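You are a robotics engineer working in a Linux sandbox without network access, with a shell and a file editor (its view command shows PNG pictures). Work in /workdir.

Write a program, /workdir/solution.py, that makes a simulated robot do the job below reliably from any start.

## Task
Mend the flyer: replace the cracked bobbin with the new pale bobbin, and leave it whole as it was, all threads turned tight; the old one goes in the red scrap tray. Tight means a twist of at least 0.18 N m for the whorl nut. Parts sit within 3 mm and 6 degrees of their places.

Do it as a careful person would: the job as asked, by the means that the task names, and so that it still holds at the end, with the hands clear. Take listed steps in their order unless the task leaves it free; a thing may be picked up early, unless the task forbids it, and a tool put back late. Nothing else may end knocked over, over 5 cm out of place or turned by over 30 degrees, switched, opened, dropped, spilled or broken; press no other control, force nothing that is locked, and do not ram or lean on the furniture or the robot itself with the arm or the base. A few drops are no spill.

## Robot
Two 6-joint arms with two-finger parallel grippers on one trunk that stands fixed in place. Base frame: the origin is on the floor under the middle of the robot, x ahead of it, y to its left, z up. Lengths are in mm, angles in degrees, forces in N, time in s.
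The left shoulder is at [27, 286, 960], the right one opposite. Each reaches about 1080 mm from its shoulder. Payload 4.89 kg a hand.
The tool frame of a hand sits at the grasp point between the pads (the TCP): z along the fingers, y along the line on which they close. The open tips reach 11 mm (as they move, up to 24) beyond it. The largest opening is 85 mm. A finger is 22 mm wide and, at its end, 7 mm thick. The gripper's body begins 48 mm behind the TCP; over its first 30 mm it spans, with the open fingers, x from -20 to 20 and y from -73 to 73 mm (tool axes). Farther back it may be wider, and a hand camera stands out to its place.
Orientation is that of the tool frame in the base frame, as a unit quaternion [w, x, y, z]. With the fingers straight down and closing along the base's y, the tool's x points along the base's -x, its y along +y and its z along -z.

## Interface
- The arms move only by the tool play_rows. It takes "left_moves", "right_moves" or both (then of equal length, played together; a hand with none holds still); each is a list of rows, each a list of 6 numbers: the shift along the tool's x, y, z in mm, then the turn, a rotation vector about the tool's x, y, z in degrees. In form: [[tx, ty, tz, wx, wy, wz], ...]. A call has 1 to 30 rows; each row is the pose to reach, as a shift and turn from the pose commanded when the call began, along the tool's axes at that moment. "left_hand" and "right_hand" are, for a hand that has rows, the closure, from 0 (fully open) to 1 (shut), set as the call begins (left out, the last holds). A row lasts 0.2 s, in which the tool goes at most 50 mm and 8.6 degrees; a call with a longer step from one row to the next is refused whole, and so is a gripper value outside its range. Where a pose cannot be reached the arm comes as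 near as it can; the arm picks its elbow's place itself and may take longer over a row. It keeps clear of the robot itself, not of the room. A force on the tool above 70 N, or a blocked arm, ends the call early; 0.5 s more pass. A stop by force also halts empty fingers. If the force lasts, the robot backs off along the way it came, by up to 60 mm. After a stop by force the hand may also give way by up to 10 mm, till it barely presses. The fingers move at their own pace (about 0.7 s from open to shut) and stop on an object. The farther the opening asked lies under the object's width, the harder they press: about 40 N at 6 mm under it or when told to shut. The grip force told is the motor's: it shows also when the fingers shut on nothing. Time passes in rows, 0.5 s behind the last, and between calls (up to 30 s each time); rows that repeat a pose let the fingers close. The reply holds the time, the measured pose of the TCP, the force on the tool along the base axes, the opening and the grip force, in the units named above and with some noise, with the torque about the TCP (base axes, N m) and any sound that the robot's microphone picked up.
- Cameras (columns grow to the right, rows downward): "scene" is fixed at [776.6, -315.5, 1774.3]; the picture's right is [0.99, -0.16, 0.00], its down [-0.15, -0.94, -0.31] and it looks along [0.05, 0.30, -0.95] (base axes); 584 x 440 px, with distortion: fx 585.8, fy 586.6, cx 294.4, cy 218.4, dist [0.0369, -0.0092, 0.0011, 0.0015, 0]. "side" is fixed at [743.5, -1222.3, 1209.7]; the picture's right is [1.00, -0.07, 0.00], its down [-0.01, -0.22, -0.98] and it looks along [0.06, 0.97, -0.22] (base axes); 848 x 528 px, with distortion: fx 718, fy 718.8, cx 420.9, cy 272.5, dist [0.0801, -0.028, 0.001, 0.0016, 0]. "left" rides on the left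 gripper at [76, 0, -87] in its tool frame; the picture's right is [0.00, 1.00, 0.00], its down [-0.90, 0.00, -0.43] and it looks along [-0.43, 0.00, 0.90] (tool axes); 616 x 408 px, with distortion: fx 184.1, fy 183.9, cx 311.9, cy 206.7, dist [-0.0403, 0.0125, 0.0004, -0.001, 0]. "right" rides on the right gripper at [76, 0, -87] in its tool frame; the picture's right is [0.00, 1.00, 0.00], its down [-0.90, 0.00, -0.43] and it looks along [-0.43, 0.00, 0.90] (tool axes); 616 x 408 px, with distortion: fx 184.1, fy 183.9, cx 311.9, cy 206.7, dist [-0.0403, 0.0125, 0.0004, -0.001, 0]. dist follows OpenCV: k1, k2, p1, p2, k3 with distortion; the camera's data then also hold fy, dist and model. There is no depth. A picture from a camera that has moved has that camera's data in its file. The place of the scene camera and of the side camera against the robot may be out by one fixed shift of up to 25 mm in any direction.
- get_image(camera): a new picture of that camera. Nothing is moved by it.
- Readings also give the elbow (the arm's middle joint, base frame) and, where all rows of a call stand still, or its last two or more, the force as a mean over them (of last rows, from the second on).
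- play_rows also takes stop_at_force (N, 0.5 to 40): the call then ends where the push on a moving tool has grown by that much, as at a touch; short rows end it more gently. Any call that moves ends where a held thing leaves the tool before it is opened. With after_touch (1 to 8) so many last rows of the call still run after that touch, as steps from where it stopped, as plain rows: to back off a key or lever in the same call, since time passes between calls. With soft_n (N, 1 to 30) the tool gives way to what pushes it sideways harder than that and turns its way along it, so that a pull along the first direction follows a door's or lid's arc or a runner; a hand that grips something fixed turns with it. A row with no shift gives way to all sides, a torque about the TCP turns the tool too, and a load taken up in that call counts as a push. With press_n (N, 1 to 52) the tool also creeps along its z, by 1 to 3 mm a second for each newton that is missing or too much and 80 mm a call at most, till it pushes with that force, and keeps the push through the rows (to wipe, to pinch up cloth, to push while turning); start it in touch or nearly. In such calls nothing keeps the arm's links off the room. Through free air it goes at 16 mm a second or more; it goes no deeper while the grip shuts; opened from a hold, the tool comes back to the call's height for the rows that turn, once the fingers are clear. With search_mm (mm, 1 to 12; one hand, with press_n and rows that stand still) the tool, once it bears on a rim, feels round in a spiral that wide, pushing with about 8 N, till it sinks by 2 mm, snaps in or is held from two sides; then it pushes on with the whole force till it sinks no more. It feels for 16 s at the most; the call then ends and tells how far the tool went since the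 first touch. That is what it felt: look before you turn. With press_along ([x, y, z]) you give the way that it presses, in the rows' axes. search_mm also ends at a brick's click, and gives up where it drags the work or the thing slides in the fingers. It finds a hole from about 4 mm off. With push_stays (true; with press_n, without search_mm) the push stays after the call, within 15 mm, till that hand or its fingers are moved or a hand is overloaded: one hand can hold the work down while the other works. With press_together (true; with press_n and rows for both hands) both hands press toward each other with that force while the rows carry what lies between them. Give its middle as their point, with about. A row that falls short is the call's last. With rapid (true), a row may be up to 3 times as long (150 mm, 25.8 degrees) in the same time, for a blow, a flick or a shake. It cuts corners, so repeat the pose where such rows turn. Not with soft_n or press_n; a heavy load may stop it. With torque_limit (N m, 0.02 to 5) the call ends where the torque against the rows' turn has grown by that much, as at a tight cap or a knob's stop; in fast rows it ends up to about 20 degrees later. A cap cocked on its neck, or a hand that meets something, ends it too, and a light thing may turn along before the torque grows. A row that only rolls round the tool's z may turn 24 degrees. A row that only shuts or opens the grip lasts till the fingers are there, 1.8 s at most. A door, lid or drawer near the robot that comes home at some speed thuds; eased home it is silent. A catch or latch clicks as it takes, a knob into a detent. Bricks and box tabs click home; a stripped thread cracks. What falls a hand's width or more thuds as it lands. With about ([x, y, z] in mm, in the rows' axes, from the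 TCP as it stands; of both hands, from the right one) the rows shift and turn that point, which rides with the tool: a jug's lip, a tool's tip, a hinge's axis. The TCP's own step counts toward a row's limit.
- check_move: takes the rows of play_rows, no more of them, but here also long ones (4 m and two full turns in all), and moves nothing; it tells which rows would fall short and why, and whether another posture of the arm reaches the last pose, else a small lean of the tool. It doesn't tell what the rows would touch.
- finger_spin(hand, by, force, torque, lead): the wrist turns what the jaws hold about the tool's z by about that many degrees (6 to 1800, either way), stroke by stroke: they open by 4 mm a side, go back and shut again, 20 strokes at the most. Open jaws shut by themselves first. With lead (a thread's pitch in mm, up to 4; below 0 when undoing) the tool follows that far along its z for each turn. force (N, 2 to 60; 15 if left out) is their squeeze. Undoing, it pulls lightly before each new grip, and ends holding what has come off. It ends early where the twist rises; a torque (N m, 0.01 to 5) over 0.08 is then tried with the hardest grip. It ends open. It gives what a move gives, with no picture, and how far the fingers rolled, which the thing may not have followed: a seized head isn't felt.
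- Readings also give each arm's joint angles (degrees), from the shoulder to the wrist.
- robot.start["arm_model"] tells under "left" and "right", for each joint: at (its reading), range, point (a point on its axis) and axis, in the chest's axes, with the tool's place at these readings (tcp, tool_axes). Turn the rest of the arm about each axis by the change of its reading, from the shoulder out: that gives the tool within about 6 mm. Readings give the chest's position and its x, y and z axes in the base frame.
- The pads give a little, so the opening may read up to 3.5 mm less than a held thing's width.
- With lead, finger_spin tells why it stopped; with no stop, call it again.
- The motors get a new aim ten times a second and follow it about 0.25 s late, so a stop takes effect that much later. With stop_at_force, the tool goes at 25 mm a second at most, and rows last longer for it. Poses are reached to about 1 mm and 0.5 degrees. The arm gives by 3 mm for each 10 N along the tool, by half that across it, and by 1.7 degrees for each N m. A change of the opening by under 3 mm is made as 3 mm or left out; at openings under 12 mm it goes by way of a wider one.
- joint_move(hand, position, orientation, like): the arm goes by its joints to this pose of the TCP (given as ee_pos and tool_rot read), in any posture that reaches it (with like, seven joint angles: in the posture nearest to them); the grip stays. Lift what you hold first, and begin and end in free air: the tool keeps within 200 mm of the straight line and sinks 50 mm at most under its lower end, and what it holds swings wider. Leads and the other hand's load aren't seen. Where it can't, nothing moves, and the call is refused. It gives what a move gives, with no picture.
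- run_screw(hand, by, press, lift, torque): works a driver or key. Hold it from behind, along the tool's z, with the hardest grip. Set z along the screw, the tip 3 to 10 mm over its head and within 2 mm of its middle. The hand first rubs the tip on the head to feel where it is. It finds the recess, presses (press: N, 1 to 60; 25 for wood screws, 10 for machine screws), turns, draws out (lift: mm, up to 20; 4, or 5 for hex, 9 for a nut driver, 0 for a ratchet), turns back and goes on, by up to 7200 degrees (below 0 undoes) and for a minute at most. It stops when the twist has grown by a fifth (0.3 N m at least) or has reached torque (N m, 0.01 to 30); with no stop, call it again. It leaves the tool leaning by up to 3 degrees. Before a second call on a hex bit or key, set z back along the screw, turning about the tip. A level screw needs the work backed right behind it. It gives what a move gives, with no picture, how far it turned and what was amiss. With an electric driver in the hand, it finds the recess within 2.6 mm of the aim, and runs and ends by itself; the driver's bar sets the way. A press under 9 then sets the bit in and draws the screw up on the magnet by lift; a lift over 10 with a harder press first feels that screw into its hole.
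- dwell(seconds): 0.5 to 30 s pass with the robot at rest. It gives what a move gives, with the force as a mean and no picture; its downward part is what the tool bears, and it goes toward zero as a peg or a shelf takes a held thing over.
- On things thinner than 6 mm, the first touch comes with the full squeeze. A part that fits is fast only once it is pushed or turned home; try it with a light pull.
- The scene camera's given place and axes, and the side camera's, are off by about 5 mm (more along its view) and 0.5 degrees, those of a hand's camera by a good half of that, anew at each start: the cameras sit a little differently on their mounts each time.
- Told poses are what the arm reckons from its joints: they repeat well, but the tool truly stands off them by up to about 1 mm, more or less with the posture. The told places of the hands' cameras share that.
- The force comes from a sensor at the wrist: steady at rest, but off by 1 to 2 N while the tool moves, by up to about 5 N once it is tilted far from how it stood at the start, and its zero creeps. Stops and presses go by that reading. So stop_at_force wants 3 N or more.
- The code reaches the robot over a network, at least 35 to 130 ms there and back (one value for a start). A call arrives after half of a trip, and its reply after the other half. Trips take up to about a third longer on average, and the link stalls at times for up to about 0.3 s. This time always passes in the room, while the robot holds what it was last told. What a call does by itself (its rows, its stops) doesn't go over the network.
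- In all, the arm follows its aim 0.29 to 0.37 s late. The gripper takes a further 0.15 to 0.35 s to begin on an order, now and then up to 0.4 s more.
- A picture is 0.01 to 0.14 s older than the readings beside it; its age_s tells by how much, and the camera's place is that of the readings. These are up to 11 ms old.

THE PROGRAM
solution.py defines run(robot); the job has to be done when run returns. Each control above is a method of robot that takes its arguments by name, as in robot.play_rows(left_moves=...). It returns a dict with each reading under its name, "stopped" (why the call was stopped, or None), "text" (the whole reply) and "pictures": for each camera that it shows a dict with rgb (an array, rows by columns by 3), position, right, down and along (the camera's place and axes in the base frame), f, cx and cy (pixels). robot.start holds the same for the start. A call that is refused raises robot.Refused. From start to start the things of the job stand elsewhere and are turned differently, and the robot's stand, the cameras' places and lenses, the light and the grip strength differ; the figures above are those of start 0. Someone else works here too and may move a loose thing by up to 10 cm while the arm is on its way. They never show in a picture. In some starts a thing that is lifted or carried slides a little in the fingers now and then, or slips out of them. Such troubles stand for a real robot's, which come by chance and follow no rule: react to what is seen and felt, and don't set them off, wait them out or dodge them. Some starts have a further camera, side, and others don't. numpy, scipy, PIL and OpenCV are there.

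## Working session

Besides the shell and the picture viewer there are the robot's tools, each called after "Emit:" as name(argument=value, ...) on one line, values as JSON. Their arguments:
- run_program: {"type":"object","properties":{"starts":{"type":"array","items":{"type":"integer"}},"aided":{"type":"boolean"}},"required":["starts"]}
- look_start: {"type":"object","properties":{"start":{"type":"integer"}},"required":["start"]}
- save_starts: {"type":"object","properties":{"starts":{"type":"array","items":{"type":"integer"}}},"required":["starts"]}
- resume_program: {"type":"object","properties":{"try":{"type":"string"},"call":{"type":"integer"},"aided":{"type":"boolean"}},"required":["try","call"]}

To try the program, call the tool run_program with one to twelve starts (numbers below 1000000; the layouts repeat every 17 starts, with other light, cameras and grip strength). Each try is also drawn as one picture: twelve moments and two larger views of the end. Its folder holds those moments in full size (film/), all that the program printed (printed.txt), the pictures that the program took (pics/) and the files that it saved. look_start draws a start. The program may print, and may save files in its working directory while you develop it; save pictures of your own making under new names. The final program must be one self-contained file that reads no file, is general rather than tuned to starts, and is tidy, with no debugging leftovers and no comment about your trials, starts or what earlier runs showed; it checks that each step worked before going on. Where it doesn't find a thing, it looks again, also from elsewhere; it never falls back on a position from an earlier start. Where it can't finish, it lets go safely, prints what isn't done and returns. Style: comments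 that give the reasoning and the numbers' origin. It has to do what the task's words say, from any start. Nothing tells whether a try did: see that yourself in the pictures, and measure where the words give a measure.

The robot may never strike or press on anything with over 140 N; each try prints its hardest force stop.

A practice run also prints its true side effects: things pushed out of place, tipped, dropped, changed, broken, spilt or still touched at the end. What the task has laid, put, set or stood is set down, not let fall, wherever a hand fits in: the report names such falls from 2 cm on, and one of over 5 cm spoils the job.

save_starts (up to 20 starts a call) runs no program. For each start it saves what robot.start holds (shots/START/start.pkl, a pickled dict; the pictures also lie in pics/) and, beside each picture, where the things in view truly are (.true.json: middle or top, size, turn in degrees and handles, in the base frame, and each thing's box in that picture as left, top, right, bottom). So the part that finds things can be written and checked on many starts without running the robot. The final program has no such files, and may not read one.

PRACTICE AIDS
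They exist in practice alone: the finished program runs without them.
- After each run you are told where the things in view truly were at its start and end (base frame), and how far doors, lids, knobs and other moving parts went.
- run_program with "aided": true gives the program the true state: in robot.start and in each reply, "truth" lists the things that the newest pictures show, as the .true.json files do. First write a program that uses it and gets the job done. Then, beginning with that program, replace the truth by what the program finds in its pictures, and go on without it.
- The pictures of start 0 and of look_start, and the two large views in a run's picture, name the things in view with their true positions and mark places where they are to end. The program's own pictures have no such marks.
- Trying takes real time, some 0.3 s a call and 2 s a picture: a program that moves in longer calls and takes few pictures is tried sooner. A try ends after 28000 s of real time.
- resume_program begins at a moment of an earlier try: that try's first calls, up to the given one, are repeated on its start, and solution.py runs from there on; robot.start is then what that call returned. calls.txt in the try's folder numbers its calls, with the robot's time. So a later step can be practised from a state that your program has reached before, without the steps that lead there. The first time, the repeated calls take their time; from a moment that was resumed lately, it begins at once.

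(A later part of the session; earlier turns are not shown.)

```bash
cd /workdir && cat src/d_job.py
```

```text
# ------------------------------------------------------------------------------------- the job

class Job:
    """The steps of the job. The main hand does all work at the spindle."""

    def __init__(self, robot):
        self.robot = robot
        self.hands = [Hand(robot, side) for side in ("right", "left")]      # the main hand first
        self.out = list(self.hands)                                         # those that aren't parked
        self.bench, self.first_scene = None, None

    @property
    def main(self):
        return self.hands[0]

    # Getting about

    def travel(self, hand, position, rotation=None, gap=None, alone=True):
        """Go up, across and down to a pose, once the other hand is out of the way."""
        if alone:
            self.park(but=hand)
        if hand not in self.out:
            self.out.append(hand)
        height = self.bench.travel_height(hand.load) if self.bench else hand.position[2]
        rotation = hand.rolled(position, 0) if rotation is None else rotation
        if hand.position[2] < height - 3:
            hand.move(at_height(hand.position, height))
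        above = at_height(position, max(height, position[2]))
        try:
            hand.move(above, rotation, gap=gap)
        except FellShort:       # a wide swing can bring the wrist up against the trunk: go round
            hand.move(hand.parking, hand.rolled(hand.parking, 0))
            hand.move(above, rotation)
        if position[2] < height:
            hand.move(position, rotation)

    def park(self, but=None):
        for hand in [hand for hand in self.out if hand is not but]:
            self.travel(hand, hand.parking, alone=False)
            self.out.remove(hand)

    def viewpoint(self, hand, position):
        """The nearest place in reach where the open fingers stay clear of the leaflet."""
        bench = self.bench
        if not bench:
            return hand.within_reach(position, position[2])
        position = position - max(0, bench.behind(position) - 50) * bench.backward
        return hand.within_reach(position, bench.travel_height())

    def look_from(self, hand, position):
        self.travel(hand, self.viewpoint(hand, position), gap=Hand.OPEN)
        return hand.look()

    def look_around(self, hand, position):
        """Four views from around a place: the camera stands 76 mm off the wrist's axis."""
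        position = self.viewpoint(hand, position)
        self.travel(hand, position, hand.rolled(position, -135), Hand.OPEN)
        views = [hand.look()]
        for _ in range(3):
            hand.twist(90)
            views.append(hand.look())
        return views

    # Finding things

    def scene(self, mount):
        self.park()
        return View(self.robot.get_image(camera="scene")["pictures"]["scene"], mount)

    def wide_views(self):
        """Views of the whole workplace: the scene camera's, then the hands' from several places."""
        self.first_scene = self.scene(np.zeros(6))
        yield self.first_scene
        for (x, y), hand in product(((450, 150), (650, 350), (400, 500), (650, 0)), self.hands):
            yield self.look_from(hand, np.array([x, y * hand.sign, PARKED[2]]))

    def survey(self):
        """Find the things, feel the height of the board and calibrate the main hand's camera."""
        bench = self.bench = next(filter(None, map(Bench.seen_in, self.wide_views())), None)
        if not bench:
            raise Stuck("the board with the flyer and the tray is nowhere to be seen")
        self.hands.sort(key=lambda hand: -hand.slack(bench.on_spindle(SPINDLE_TIP + 25)))
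        hand, seeming = self.main, bench.board.top.copy()
        spot = bench.free_spot(None, [hand]) + finger_reach(0) * UP
        self.travel(hand, spot + 30 * UP, gap=0)
        if not hand.feel(spot - 50 * UP):
            raise Stuck("the board is not where it seems to be")
        bench.set_level(hand.position[2] - finger_reach(0))
        if not any(self.calibrate(hand) for _ in range(3)):
            raise Stuck("the flyer's nut is not where it should be")
        # The scene camera stands off its told place by as much as it has misplaced the board.
        self.first_scene.mount[:3] = self.first_scene.axes @ (bench.board.top - seeming)
        if NEW_BOBBIN not in bench.loose:
            self.locate(NEW_BOBBIN)

    def calibrate(self, hand):
        """Find how the camera truly sits on the hand, from the flyer as it is seen from all sides.

        The main hand does so first, and finds the flyer's exact place with it. False if the views
        then don't agree on the nut, as when the flyer was moved between them.
        """
        bench, flyer, first = self.bench, self.bench.flyer, hand is self.main
        views = [self.look_from(hand, bench.on_spindle(300))]
        if first and not bench.track(flyer, WOOD, views):
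            self.find_again(flyer, WOOD, "flyer")
        views += self.look_around(hand, bench.on_spindle(SPINDLE_TIP + 30))

        def model(change, view):
            block = Box(flyer.top + change[6:9], flyer.yaw + change[9], BLOCK_SIZE)
            nut = Pose(bench.on_spindle(NUT.seat) + (*change[6:8], 0), UP)
            return [np.vstack(pair) for pair in zip(
                block.outline(), NUT.circles(nut, view.eye, [(NUT.half, NUT.radius), (NUT.half, NUT.bore)]))]

        def shown(change, view, points):
            return np.where(points[:, 2] > bench.level + NUT.seat, first, bench.in_sight(points, view))

        spread = np.array([3, 3, 3, 0.3, 0.3, 0.3] + ([5, 5, 1, 3] if first else [0.01] * 4))
        change = fit_edges(views, model, shown, spread, (7, 5, 4, 2.5, 1.5, 1.5), lambda change: change[:6])
        if first:
            flyer.top, flyer.yaw = flyer.top + (*change[6:8], 0), flyer.yaw + change[9]
            for view in views:
                view.mount = change[:6]
            if agreement(views, NUT, bench.seat(NUT)) < LIKELY:
                return False
            bench.track(bench.board, BLUE, views)
        hand.mount, hand.calibrated = change[:6], True
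        return True

    def find_again(self, box, colour, name):
        """Look for a box from above its last place, and then from farther off."""
        above = at_height(box.top, self.bench.travel_height())
        if not (self.bench.track(box, colour, [self.look_from(self.main, above)])
                or self.bench.track(box, colour, self.look_around(self.main, above + 100 * UP))):
            raise Stuck(f"the {name} is nowhere to be seen")

    def views_of(self, part, near, closely):
        """Views from around a place where the part may be, by a hand that gets there."""
        bench = self.bench
        above = at_height(near, bench.level + SPINDLE_TIP + 30)
        hand = min(self.hands, key=lambda hand: max(60, apart(self.viewpoint(hand, above), above)))
        if not hand.calibrated:
            self.calibrate(hand)
        low = self.viewpoint(hand, at_height(near, bench.level + 110 + 2 * part.half))
        hub = low + 70 * UP     # as the wrist turns, the hand sweeps 100 mm around this point
        if closely and min(bench.room(hub), bench.before_leaflet(hub)) > 100:
            above = low
        views = self.look_around(hand, above)
        for box, colour in ((bench.flyer, WOOD), (bench.tray, RED)):
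            if apart(box.top, hand.position) < 150:
                bench.track(box, colour, views)
        return views

    def sightings(self, part, places):
        """The spots, within 170 mm of each of the places, where something looks like the part."""
        bench = self.bench
        for place in places:
            pose = best_of((match, pose) for view in self.views_of(part, place, closely=False)
                           for match, pose in search_part(view, part, place, 170, part.resting_axes(), bench.floor)
                           if bench.possible(part, pose))
            if pose:
                yield pose.centre

    def hints(self, part, last):
        """Places where a lost part may be: about where it was last, on the spindle, where the
        scene has changed, and at last anywhere on and around the board."""
        bench = self.bench
        yield last
        yield from self.sightings(part, [last])
        yield bench.flyer.top
        yield from bench.news(part, self.first_scene, self.scene(self.first_scene.mount))[:4]
        places = [bench.board.top + (along, across, 0) @ bench.board.axes
                  for along, across in product((-280, 0, 280), (-110, 110))]
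        yield from self.sightings(part, sorted(places, key=lambda place: apart(place, last)))

    def locate(self, part):
        """Find a part that has fallen or been moved."""
        bench = self.bench
        last = bench.poses[part].centre if part in bench.poses else self.out[-1].position
        bench.forget(part)
        for near in self.hints(part, last):
            views = self.views_of(part, near, closely=True)
            pose = bench.find(part, views, near)
            if pose and apart(pose.centre, near) > 25:      # it may have been cut off by the area's edge
                pose = bench.find(part, views, pose.centre)
            if pose:
                bench.remember(part, pose)
                return
        raise Stuck(f"the {part.name} is nowhere to be seen")

    def watch_flyer(self, hand):
        if not self.bench.track(self.bench.flyer, WOOD, [hand.look()]):
            raise Setback("the flyer is not under the hand")

    def watch_part(self, hand, part):
        """Note anew the pose of a loose part just before the fingers; False if it lies otherwise.

        In shade or behind another part, one picture may not show it. Then it is looked for from all
        sides, and the hand comes back if it was there after all.
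        """
        bench, view, pose = self.bench, hand.look(), self.bench.loose[part]
        ways_up = [pose.axis] if part.reversible else [pose.axis, -pose.axis]
        seen = best_of(entry for axis in ways_up for entry in search_part(
            view, part, pose.centre, 30, [axis], lambda _, axis=axis: pose.centre[2] - part.depth_below(axis)))
        if seen:
            bench.loose[part] = seen
            return seen.axis @ pose.axis > 0
        posture = hand.position, hand.rotation, hand.gap
        self.locate(part)
        seen = bench.poses[part]
        alike = abs(seen.axis @ pose.axis) if part.reversible else seen.axis @ pose.axis
        if alike < 0.98 or np.linalg.norm(seen.centre - pose.centre) > 5:
            return False
        bench.loose[part] = Pose(seen.centre, pose.axis)
        self.travel(hand, *posture)
        return True

    # Taking and putting

    def approach(self, hand, part, pose, held):
        choice = self.bench.approach(hand, part, pose, held)
        if not choice:
            raise Setback(f"the hand has no room with the {part.name}")
        return choice

    def pick(self, hand, part, held):
        """Take a part. False if it turns out to lie otherwise, which needs another plan."""
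        bench = self.bench
        if not hand.calibrated:
            self.calibrate(hand)
        position, rotation = self.approach(hand, part, bench.poses[part], held)
        hover = position - STANDOFF * rotation[:, 2]
        if part in bench.stack:
            self.travel(hand, at_height(hover, bench.travel_height()), rotation, held.opening)
            self.watch_flyer(hand)
        else:
            self.travel(hand, hover, rotation, held.opening)
            if not self.watch_part(hand, part):
                return False
        pose = bench.poses[part]
        position, rotation = tool_pose(pose, held, rotation[:, 1])
        hand.move(position - STANDOFF * rotation[:, 2], rotation)
        if hand.feel(position, rotation, step=4, force=5):
            raise Snag(f"the fingers met something on their way to the {part.name}")
        if part is NUT and part in bench.stack:
            self.unscrew()
        else:
            hand.grip(part, pose, held)
            if part in bench.loose:     # the fingers have pushed it to their middle
                hand.note_load(fit_resting([hand.look(past_load=False)], part, pose))
                hand.back_off()
        bench.forget(part)
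        return True

    def lift_off(self, hand):
        """Draw the load off the spindle, if it is on it, without lifting the flyer (10 N)."""
        bench, pose = self.bench, hand.load_pose
        rise = bench.level + SPINDLE_TIP + 5 + hand.load.half - pose.centre[2]
        if rise < 0 or apart(pose.centre, bench.flyer.top) > 10:
            return
        target = hand.position + rise * UP
        for _ in range(6):
            if not hand.feel(target, step=5, force=7):
                return
            target = target + 0.5 * unit(at_height(hand.reading("contact_force"), 0))
        raise Stuck(f"the {hand.load.name} jams on the spindle")

    def set_down(self, hand, goal, early=6.0):
        """Carry the load over a goal just above the floor, lower it till it touches and let go.

        It may touch so much too early; the default is less than the thinnest part's height.
        """
        part = hand.load
        self.lift_off(hand)
        position, rotation = self.approach(hand, part, goal, hand.held)
        self.travel(hand, position - STANDOFF * rotation[:, 2], rotation)
        if not (hand.feel(position - 4 * UP, rotation, step=4) or hand.feel(position - 40 * UP, force=3)):
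            raise Setback(f"nothing bears the {part.name}")
        # The corner of a leaning finger may touch down before the load does.
        if hand.position[2] - (position[2] - LANDING) > early + 14 * np.linalg.norm(rotation[2, :2]):
            raise Snag(f"something is in the way of the {part.name}")
        self.bench.loose[part] = self.bench.resting(part, hand.load_pose.centre, goal.axis)
        hand.release()
        hand.back_off()
        if not self.watch_part(hand, part):
            raise Setback(f"the {part.name} has not stayed where it was put")

    def hand_over(self, giver):
        """Pass the load to the other hand, which takes it from its top, with the fingers crosswise."""
        bench, part = self.bench, giver.load
        taker, held = next(hand for hand in self.hands if hand is not giver), next(holds(part))
        held.centre[2] -= 5     # a deep bite, as a part that was picked up askew may sit 10 degrees off
        if not taker.calibrated:
            self.calibrate(taker)
        best = (0, None, None, None)
        for heading, spin, side in product(range(30, 151, 10), range(0, 360, 45), (-1, 1)):
            pose = Pose(MEETING, bearing(heading * taker.sign))
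            closing = Rotation.from_rotvec(spin * pose.axis, degrees=True).apply(UP)
            giving = tool_pose(pose, giver.held, closing)
            taking = tool_pose(pose, held, side * np.cross(pose.axis, closing))
            ease = min(bench.ease(giver, part, pose, giver.held, *giving),
                       bench.ease(taker, part, pose, held, *taking))
< truncated lines 304-323 >
        spot = bench.free_spot(part, self.hands)
        best = 3 * UP + unit(hand.shoulder - spot)
        for axis in sorted(part.resting_axes() + [-UP], key=lambda axis: -axis @ best):
            goal = bench.resting(part, spot, axis, LANDING)
            if bench.approach(hand, part, goal, hand.held):
                self.set_down(hand, goal, early=16)     # after a mishap it may sit askew in the fingers
                return
        raise Stuck(f"there is no place for the {part.name}")

    def rearrange(self, part):
        """Bring a part that lies badly or far off a step nearer to standing in both hands' reach."""
        bench = self.bench
        spot, pose = bench.free_spot(part, self.hands), bench.poses[part]
        ends = [pose, Pose(pose.centre, -pose.axis)] if part.reversible and pose.lean > 45 else [pose]
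        for axes, end in product(([UP], part.resting_axes()), ends):
            if part in bench.loose:
                bench.loose[part] = end
            plan = bench.plan(part, [bench.resting(part, spot, axis, LANDING) for axis in axes], self.hands)
            if plan:
                hand, held, _ = plan
                if self.pick(hand, part, held):
                    upside_down = not part.reversible and held.axis[2] > 0.45
                    self.put_aside(self.hand_over(hand) if upside_down else hand)
                return
        self.drag_clear(part)
        self.locate(part)

    def drag_clear(self, part):
        """Press the shut fingers on a part that leaves them no room, and draw it into the open."""
        bench = self.bench
        if part not in bench.loose:
            raise Stuck("no hand can get at the spindle")
        pose, way = bench.loose[part], bench.way_out(part)
        column = pose.centre + np.outer(np.arange(50), UP)
        top = column[part.distance(pose, column) <= 0][-1]
        for lean, hand in product(np.radians([0, 15, 30, 45]), self.hands):
            pointings = [np.sin(lean) * bearing(angle) - np.cos(lean) * UP for angle in range(0, 360, 30)]
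            rotations = [hand.rolled(top, *turn) for turn in product(range(-150, 151, 30), pointings)]
            choices = [(top - rotation @ lowest_tip(rotation), rotation) for rotation in rotations]
            ease = [bench.ease(hand, part, pose, None, *choice) for choice in choices]
            if max(ease) > 0:
                position, rotation = choices[np.argmax(ease)]
                self.travel(hand, position - STANDOFF * rotation[:, 2], rotation, 0)
                if hand.feel(position + 6 * rotation[:, 2], rotation):
                    shares = np.linspace(-0.5, 1, 18).clip(0)       # at rest till the push has built up
                    hand.play(np.outer(shares, [*way @ rotation, 0, 0, 0]),
                              press_n=6, press_along=list(-rotation[2]))
                hand.back_off()
                return
        raise Stuck(f"the {part.name} lies where no hand can take it")

    def fetch(self, part, goal, hands, exact=False):
        """Take a part so that it can be put at the goal; gives the hand that holds it.

        Only a part taken standing, by a hand that leans little, sits in the fingers exactly.
        """
        for _ in range(ATTEMPTS):
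            standing = self.bench.poses[part].lean < 1
            plan = (standing or not exact) and self.bench.plan(part, [goal], hands, 30 if exact else 60)
            if not plan:
                self.rearrange(part)
            elif self.pick(plan[0], part, plan[1]):
                return plan[0]
        raise Stuck(f"the {part.name} cannot be taken the right way up")

    def follow_slide(self, hand):
        """Look whether the load has slid in the fingers, and if so, note where it sits now.

        Gives the line of sight, scaled to rise by 1 mm: a slide along it hardly shows.
        """
        view, part, pose = hand.look(past_load=False), hand.load, hand.load_pose
        forward, _, pointing = hand.rotation.T
        shifts = np.outer(np.arange(-8, 8.1, 0.5), forward)
        guesses = []
        for swing in range(-12, 13, 2) if part.half > part.radius else [0]:     # only a long part shows it
            axis = unit(pose.axis + np.radians(swing) * forward)
            centre = pose.centre + part.rim * (pose.axis - axis)
            match = match_part(view, part, Pose(centre, axis), shifts)
            guesses.append((match.max(), Pose(centre + shifts[match.argmax()], axis)))
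        match, seen = max(guesses, key=lambda entry: entry[0])
        if match > match_part(view, part, pose)[0] + 0.08:
            hand.note_load(fit_part([view], part, seen, [forward, pointing], [0.02 * forward], (2, 1.5)))
        return (view.eye - pose.centre) / (view.eye - pose.centre)[2]

    def slide_on(self, hand, height):
        """Lower the load along the spindle till it bears at that height, and let go.

        The bores leave under 1 mm of play. Where the part catches on the spindle's tip or
        shoulder, it is lifted a little and tried in rings around that place.
        """
        bench, part = self.bench, hand.load
        self.lift_off(hand)
        position, rotation = self.approach(hand, part, bench.seat(part), hand.held)
        self.travel(hand, at_height(position, bench.travel_height(part)), rotation)
        self.watch_flyer(hand)
        on_tip = bench.on_spindle(SPINDLE_TIP + part.half)
        hand.move(*tool_pose(Pose(on_tip + 7 * UP, UP), hand.held, rotation[:, 1]))
        sight = self.follow_slide(hand)
        self.watch_flyer(hand)
        seated, rotation = tool_pose(Pose(bench.on_spindle(height), UP), hand.held, rotation[:, 1])
        rings = [radius * bearing(angle) for radius, step in ((0, 360), (0.9, 60), (1.8, 40), (2.7, 30))
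                 for angle in range(0, 360, step)]
        tried, deepest, level = 0, np.inf, hand.position[2]
        while tried < len(rings):
            aim = seated + rings[tried]
            hand.settle(at_height(aim, level), rotation)
            touched = (level > aim[2] + 8 and hand.feel(aim + 5 * UP, rotation, step=4, force=5)
                       or hand.feel(aim - 12 * UP, rotation, force=5))
            if not touched:
                raise Setback(f"the {part.name} has missed the spindle")
            depth, slid = hand.position[2], on_tip[2] - hand.load_pose.centre[2]
            if depth < seated[2] + 4:
                bench.stack[part] = height
                hand.release()
                hand.back_off()
                return
            if np.isinf(deepest) and 2.2 < abs(slid) < 6:   # the tip's height tells what the camera couldn't
                seated, deepest, tried = seated - slid * sight, depth, 0
            elif depth < deepest - 2:
                seated, deepest, tried = aim, depth, 1
            else:
                tried += 1
            level = depth + 2
            hand.move(at_height(hand.position, level))
        raise Setback(f"the {part.name} does not go onto the spindle")

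    # The nut

    def grip_nut(self, roll):
        """Shut the fingers, which are above or around the nut, with the wrist at that roll.

        Gives the upward force and the torque about the spindle that the wrist reads without load.
        """
        hand, pose, held = self.main, self.bench.poses[NUT], next(holds(NUT))
        position = pose.centre + held.centre[2] * UP
        hand.twist(roll - hand.roll(hand.position, hand.rotation))
        if hand.feel(position, hand.rolled(position, roll), step=4, force=5):
            raise Setback("the fingers met something on their way to the whorl nut")
        idle = hand.reading("contact_force")[2], hand.reading("moment")[2]
        hand.grip(NUT, pose, held)
        return idle

    def thread_holds(self, idle_force):
        """Pull on the nut by 1 mm at a time, as the flyer weighs only 10 N; False if it comes along."""
        hand = self.main
        for rise in range(1, 5):
            hand.push(-1)
            if hand.reading("contact_force")[2] < idle_force - 2.5:
                hand.push(rise)
                return True
        return False

    def unscrew(self):
        """Turn the nut off, stroke by stroke, and end holding it."""
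        hand, stack = self.main, self.bench.stack
        for _ in range(12):
            if stack[NUT] < NUT.seat + THREAD_LENGTH - 2:
                idle_force, _ = self.grip_nut(STROKE / 2)
                hand.push(HOLD_DOWN)
                hand.twist(-STROKE, lead=PITCH)
                hand.push(-HOLD_DOWN)
            else:
                # On the thread's very end it can lock and take the flyer along, till it is turned
                # in a little. So begin with that, and go slowly: a stop comes 0.3 s late.
                idle_force, _ = self.grip_nut(STROKE / 2 - 30)
                hand.twist(30, 9)
                hand.twist(-STROKE, 9, PITCH, torque_limit=0.15)
            if not self.thread_holds(idle_force):
                return
            hand.release()
            stack[NUT] = min(stack[NUT] + PITCH * STROKE / 360, NUT.seat + THREAD_LENGTH)
        raise Stuck("the whorl nut does not come off")

    def screw_on(self):
        """Run the nut, which rests on the thread, down to the whorl and make it tight."""
        hand, stack, taken = self.main, self.bench.stack, False
        for _ in range(12):
            idle_force, _ = self.grip_nut(-STROKE / 2)
            # A light push lets the thread take. The last turns are slow, as a stop comes 0.3 s late.
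            feed = {"lead": PITCH} if taken else {"press_n": 3}
            bears = hand.twist(STROKE, 12 if stack[NUT] > NUT.seat + 1.5 else 6, torque_limit=0.12, **feed)
            taken = taken or self.thread_holds(idle_force)
            hand.release()
            if taken:
                stack[NUT] = max(stack[NUT] - PITCH * STROKE / 360, NUT.seat)
            if bears and self.tighten():
                return
        raise Setback("the whorl nut does not get tight")

    def tighten(self):
        """Turn on a little at a time; True if the nut has borne the full torque.

        The fingers slip round till they lie on two of the nut's ten flats, so 60 degrees are allowed.
        """
        hand = self.main
        _, idle_torque = self.grip_nut(0)
        torque = 0.0
        hand.push(HOLD_DOWN)
        for _ in range(40):
            hand.twist(1.5)
            torque = max(torque, hand.reading("moment")[2] - idle_torque)
            if torque >= TIGHTER:
                break
        hand.push(-HOLD_DOWN)
        hand.release()
        print(f"The whorl nut is turned on with {torque:.2f} N m.")
        return torque >= TIGHT

    # The steps

    def take_off(self, part):
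        goal = self.bench.resting(part, self.bench.free_spot(part, [self.main]), UP, LANDING)
        self.set_down(self.fetch(part, goal, [self.main]), goal)

    def scrap(self, part):
        bench = self.bench
        self.find_again(bench.tray, RED, "scrap tray")
        goal = bench.resting(part, bench.tray.top, UP, LANDING)
        hand = self.fetch(part, goal, self.hands)
        self.set_down(hand, goal)
        bench.track(bench.tray, RED, [hand.look()])
        if not bench.in_tray(part):
            raise Setback(f"the {part.name} is not in the tray")

    def check_scrap(self, part):
        """Take a last look into the tray, as someone else works here too."""
        self.locate(part)
        if not self.bench.in_tray(part):
            self.scrap(part)

    def put_on(self, part):
        bench = self.bench
        hand = self.fetch(part, bench.seat(part), [self.main], exact=True)
        self.slide_on(hand, part.seat + (THREAD_LENGTH if part is NUT else 0))
        if part is NUT:
            self.screw_on()
        # A part that hangs on the spindle's shoulder feels as if it bore, and a nut on a
        # crossed thread gets tight as well. Both stand too high.
        views = self.look_around(hand, bench.on_spindle(SPINDLE_TIP + 30))
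        bench.track(bench.flyer, WOOD, views)
        seat = bench.seat(part)
        seen = fit_part(views, part, best_along(views, part, seat, UP, range(-4, 20)), np.eye(3), [], (2, 1.5))
        if abs(seen.centre[2] - seat.centre[2]) > 3:        # what the task allows
            raise Setback(f"the {part.name} is not down in its place")

    def free_hands(self):
        """Set down what a hand still holds, and draw empty fingers back."""
        for hand in sorted(self.out, key=lambda hand: bool(hand.load)):
            if hand.load:
                self.put_aside(hand)
            elif len(self.out) > 1 or hand.position[2] < self.bench.travel_height() - 3:
                if hand.reading("grip_force") > 5:
                    hand.release()
                hand.back_off()

    def persist(self, step, part):
        """Do a step; after a setback, find the part and the flyer anew and try again."""
        for attempt in range(ATTEMPTS):
            try:
                if attempt:
                    self.free_hands()
                    self.locate(part)
                    self.find_again(self.bench.flyer, WOOD, "flyer")
                step(part)
                return
            except Setback as setback:
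                print(f"Setback: {setback}.")
                place = self.out[-1].position
                if isinstance(setback, Snag) and apart(place, self.bench.flyer.top) > 45:
                    self.bench.snags.append(place)      # at the spindle there is no other way to try
        raise Stuck(f"{ATTEMPTS} tries with the {part.name} have failed")

    def give_up(self):
        """Let go safely: what can't be put aside is lowered till it bears. Then park the hands."""
        if self.bench:
            with suppress(Stuck, Setback):
                self.free_hands()
        for hand in list(self.out):
            if hand.load:
                with suppress(Setback):
                    hand.feel(at_height(hand.position, self.bench.level), step=4)
                hand.release()
                hand.back_off()
        self.park()


def run(robot):
    job = Job(robot)
    steps = ([(job.take_off, part, "take off the") for part in (NUT, WHORL, SPACER)]
             + [(job.scrap, OLD_BOBBIN, "scrap the")]
             + [(job.put_on, part, "put on the") for part in (NEW_BOBBIN, SPACER, WHORL)]
             + [(job.put_on, NUT, "put on and tighten the"), (job.check_scrap, OLD_BOBBIN, "check on the")])
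    try:
        job.survey()
        while steps:
            job.persist(*steps[0][:2])
            steps.pop(0)
        job.park()
        print("The flyer is mended, and the cracked bobbin is in the scrap tray.")
    except (Stuck, Setback, robot.Refused) as trouble:
        left = ", ".join(f"{words} {part.name}" for _, part, words in steps) or "park the hands"
        print(f"Stopped: {trouble}. Not done: {left}.")
        with suppress(Stuck, Setback, robot.Refused):
            job.give_up()
```

```bash
cd /workdir && cat src/b_hand.py; sed -n 300,326p src/d_job.py
```

```text
# -------------------------------------------------------------------------------------- moving

def finger_reach(gap):
    """How far the fingertips stand beyond the TCP; they swing forward as they close."""
    return float(np.interp(gap, [0, 26, 40, 56, 70, 85], [23.8, 23.6, 22.4, 19.7, 16.2, 10.8]))


def lowest_tip(rotation):
    """The middle of the lowest face, edge or corner of the shut fingers' end, in the tool frame."""
    return np.append(-np.clip(8 * rotation[2, :2], -1, 1) * (11, 7), finger_reach(0))


def gripper_pieces(gap):
    """Corners of the gripper's convex pieces in the tool frame: two pads, two links, the body."""
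    tip, inner = finger_reach(gap), gap / 2
    pad = list(product((-11, 11), (inner, inner + 7), (tip, tip - 38)))
    link = [(x * side, y, z) for side in (-1, 1) for x, y, z in (
        (11, inner + 8, tip - 12), (13, inner + 22, tip - 40), (13, inner, tip - 38),
        (20, max(inner + 31, 62), -55), (20, 73, -78), (20, 10, -78))]
    body = np.array(list(product((-20, 20), (-40, 40), (-48, -78))))
    return [np.array(piece) * (1, side, 1) for piece in (pad, link) for side in (-1, 1)] + [body]


@lru_cache
def hand_spheres(gap):
    """The whole hand as spheres (x, y, z, radius) in the tool frame."""
    points = np.vstack([(piece[:, None] + piece).reshape(-1, 3) / 2 for piece in gripper_pieces(gap)])
    housing = [(0, 0, -120, 45), (0, 0, -155, 45), (0, 0, -190, 45), (45, 0, -110, 20)]
    housing += [(*36 * bearing(angle)[:2], -86, 10) for angle in range(0, 360, 20)]
    camera = [(76, y, -97, 22) for y in (-22, 0, 22)]
    return np.vstack([np.pad(np.unique(points, axis=0), ((0, 0), (0, 1))), housing, camera])


def tool_pose(pose, held, closing):
    """The tool's position and rotation at which a part, held so, is at pose."""
    def frame(axis, across):
        normal = unit(np.cross(axis, across))
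        return np.column_stack([axis, np.cross(normal, axis), normal])

    rotation = frame(pose.axis, closing) @ frame(held.axis, np.eye(3)[1]).T
    return pose.centre - rotation @ held.centre, rotation


class Hand:
    """One arm with its gripper and camera."""
    # The lengths of the links, from the arm model.
    UPPER_ARM, FOREARM, SIDEWAYS, KNUCKLE, TOOL = 425.0, 392.0, 134.0, 100.0, 242.0
    ROLL_LIMIT = 166.0      # the last joint turns 175 either way
    OPEN = 85.0

    def __init__(self, robot, side):
        self.robot, self.side, self.reply = robot, side, robot.start
        self.sign = 1 if side == "left" else -1
        self.shoulder = np.add(robot.start["chest position"], robot.start["arm_model"][side]["point"][0])
        self.parking = PARKED * (1, self.sign, 1)
        self.mount, self.calibrated = np.zeros(6), False
        self.load, self.held = None, None       # the part in the fingers, and the hold on it

    def reading(self, name):
        return np.array(self.reply[f"{self.side}_{name}"], float)

    @property
    def position(self):
        return self.reading("ee_pos")

    @property
    def rotation(self):
        return Rotation.from_quat(np.roll(self.reading("tool_rot"), -1)).as_matrix()

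    @property
    def gap(self):
        return float(self.reading("finger_gap"))

    @property
    def load_pose(self):
        return Pose(self.position + self.rotation @ self.held.centre, self.rotation @ self.held.axis)

    def note_load(self, pose):
        self.held = Hold((pose.centre - self.position) @ self.rotation, pose.axis @ self.rotation,
                         self.held.width)

    def check_load(self, mishap):
        part = self.load
        if part and (abs(self.gap - self.held.width) > 5 or self.reading("grip_force") < 5
                     or "left the tool" in (self.reply["stopped"] or "")):
            self.load = None
            raise Setback(f"the {part.name} {mishap}")

    def wrist(self, position, pointing):
        """The wrist's three joints, from the tool back, and the axis of the middle one.

        That axis shrinks from unit length to zero as the wrist nears its singular posture.
        """
        last = position - self.TOOL * pointing
        swing = np.degrees(np.arcsin(min(1.0, self.SIDEWAYS / apart(last, self.shoulder))))
        across = bearing(azimuth(last - self.shoulder) + self.sign * swing + 90)
        bend = np.cross(pointing, across)
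        middle = last - self.KNUCKLE * unit(bend)
        return np.array([last, middle, middle + self.sign * self.SIDEWAYS * across]), bend

    def arm_spheres(self, position, pointing):
        """Wrist and forearm as spheres (x, y, z, radius), with a good margin; the elbow is up."""
        joints, _ = self.wrist(position, pointing)
        span = np.linalg.norm(self.shoulder - joints[2])
        back = (self.shoulder - joints[2]) / span
        cos = (self.FOREARM ** 2 + span ** 2 - self.UPPER_ARM ** 2) / (2 * self.FOREARM * span)
        forearm = cos * back + np.sqrt(1 - cos ** 2) * unit(UP - back[2] * back)
        return np.array([(*point, 85) for point in [*joints, *(joints[2] + np.outer([90, 180], forearm))]])

    def slack(self, position, pointing=-UP):
        """How far the arm is there from being stretched, folded up, singular or at the other's shoulder."""
        joints, bend = self.wrist(position, pointing)
        span = np.linalg.norm(joints[2] - self.shoulder)
        return min(self.UPPER_ARM + self.FOREARM - span, span - 190, 1000 * (np.linalg.norm(bend) - 0.45),
                   apart([position, joints[0]], self.shoulder * (1, -1, 1)).min() - 350)

    def roll(self, position, rotation):
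        """The last joint's angle at a pose, about the tool's z."""
        bend = self.wrist(position, rotation[:, 2])[1]
        return float(np.degrees(np.arctan2(bend @ rotation[:, 1], -bend @ rotation[:, 0])))

    def rolled(self, position, roll, pointing=-UP):
        """The rotation with that angle; at 0 the camera is on the side of the shoulder."""
        back = -unit(self.wrist(position, pointing)[1])
        x = Rotation.from_rotvec(roll * pointing, degrees=True).apply(back)
        return np.column_stack([x, np.cross(pointing, x), pointing])

    def within_reach(self, position, ceiling):
        """The nearest place at that height where the hand can point straight down and rise to ceiling."""
        outward = bearing(azimuth(position - self.shoulder))
        places = (position + shift * outward for shift in sorted(range(-900, 400, 10), key=abs))
        return next(place for place in places
                    if min(self.slack(place), self.slack(at_height(place, ceiling))) > 15)

    def play(self, rows, gap=None, **options):
        """Play rows; True if a touch or a torque that was asked for has ended them."""
        options[f"{self.side}_moves"] = np.asarray(rows, float).tolist()
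        if gap is not None:
            options[f"{self.side}_hand"] = float(np.clip(1 - gap / self.OPEN, 0, 1))
        self.reply = self.robot.play_rows(**options)
        self.check_load("has slipped out of the fingers")
        stopped = self.reply["stopped"]
        if stopped and "asked" not in stopped:
            raise Snag(f"the {self.side} arm was stopped: {stopped}")
        return bool(stopped)

    def grip(self, part, pose, held):
        """Shut the fingers on a part, which is at pose."""
        self.play([np.zeros(6)], gap=0)
        self.load, self.held = part, held
        self.note_load(pose)
        self.check_load("was not between the fingers as they shut")

    def release(self):
        """Open by 8 mm on either side."""
        self.load = None
        self.play([np.zeros(6)], gap=self.gap + 16)

    def move(self, position, rotation=None, step=45.0, **options):
        """Go in a straight line; True if a touch has ended the move.

        The last joint goes straight from its angle to the new one, so it never meets its limits.
        """
        start, before = self.position, self.rotation
        after = before if rotation is None else rotation
        swing = Rotation.align_vectors([after[:, 2]], [before[:, 2]])[0].as_rotvec()
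        rolls = self.roll(start, before), self.roll(position, after)
        for rows in count(int(np.linalg.norm(position - start) / step) + 1):
            shares = np.linspace(0, 1, rows + 1)
            points = start + np.outer(shares, position - start)
            pointing = Rotation.from_rotvec(np.outer(shares, swing)).apply(before[:, 2])
            frames = Rotation.from_matrix(
                list(map(self.rolled, points, np.interp(shares, (0, 1), rolls), pointing)))
            if np.degrees((frames[:-1].inv() * frames[1:]).magnitude()).max() < 8.4:
                break
            if rows > 300:
                raise Stuck(f"the {self.side} arm has no smooth way to {position.round()}")
        for first in range(0, rows, 20):        # 20 rows turn by less than half a turn
            these, origin = slice(first + 1, first + 21), frames[first].inv()
            if self.play(np.hstack([origin.apply(points[these] - points[first]),
                                    (origin * frames[these]).as_rotvec(degrees=True)]), **options):
                return True
            if np.linalg.norm(self.position - points[these][-1]) > 8:
                raise FellShort(f"the {self.side} arm fell short of {position.round()}")
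        return False

    def settle(self, position, rotation, **options):
        """Move, and take out the error that a long move leaves."""
        self.move(position, rotation, **options)
        if np.linalg.norm(self.position - position) > 0.5:
            self.move(position, rotation)

    def back_off(self, distance=STANDOFF):
        self.move(self.position - distance * self.rotation[:, 2], step=15)

    def feel(self, position, rotation=None, step=2.0, force=4.0):
        """Creep toward a place; True at a touch. Rows of 2 mm overrun it by 3 mm, or 10 N."""
        return self.move(position, rotation, step, stop_at_force=force)

    def push(self, depth):
        """Aim deeper along the fingers, and stand still for a mean of the force: 2 to 3 N for each mm."""
        self.play([(0, 0, depth, 0, 0, 0)] * 2)

    def twist(self, angle, step=23.6, lead=0.0, **options):
        """Roll about the tool's z, and advance by lead for each turn; True if a torque has ended it."""
        rows = int(np.ceil(abs(angle) / step))
        each = np.array([0, 0, lead / 360, 0, 0, 1]) * angle / max(rows, 1)
        return any(self.play(np.outer(range(1, min(30, rows - done) + 1), each), **options)
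                   for done in range(0, rows, 30))

    def look(self, past_load=True):
        """A view from the hand's camera, without the gripper and, if wanted, without its load."""
        view = View(self.robot.get_image(camera=self.side)["pictures"][self.side], self.mount)
        for piece in gripper_pieces(self.gap):
            view.mask(self.position + piece @ self.rotation.T)
        if self.load and past_load:
            view.mask(self.load.outline(self.load_pose, view.eye)[0])
        return view
            giving = tool_pose(pose, giver.held, closing)
            taking = tool_pose(pose, held, side * np.cross(pose.axis, closing))
            ease = min(bench.ease(giver, part, pose, giver.held, *giving),
                       bench.ease(taker, part, pose, held, *taking))
            best = max(best, (ease, pose, giving, taking), key=lambda entry: entry[0])
        ease, pose, giving, taking = best
        if not ease:
            raise Setback("the hands cannot meet")
        position, rotation = taking
        self.travel(giver, *giving)
        self.travel(taker, position + 120 * pose.axis, rotation, held.opening, alone=False)
        giver.settle(*giving)
        taker.move(position + 25 * pose.axis, rotation)
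        if taker.feel(position, rotation):
            taker.back_off(120)
            raise Setback("the hands touched each other")
        taker.grip(part, pose, held)
        giver.release()
        giver.back_off(120)
        return taker

    def put_aside(self, hand):
        """Set the load down on a free spot: upright if the hand can, else with its top toward the arm."""
        bench, part = self.bench, hand.load
        spot = bench.free_spot(part, self.hands)
        best = 3 * UP + unit(hand.shoulder - spot)
        for axis in sorted(part.resting_axes() + [-UP], key=lambda axis: -axis @ best):
```

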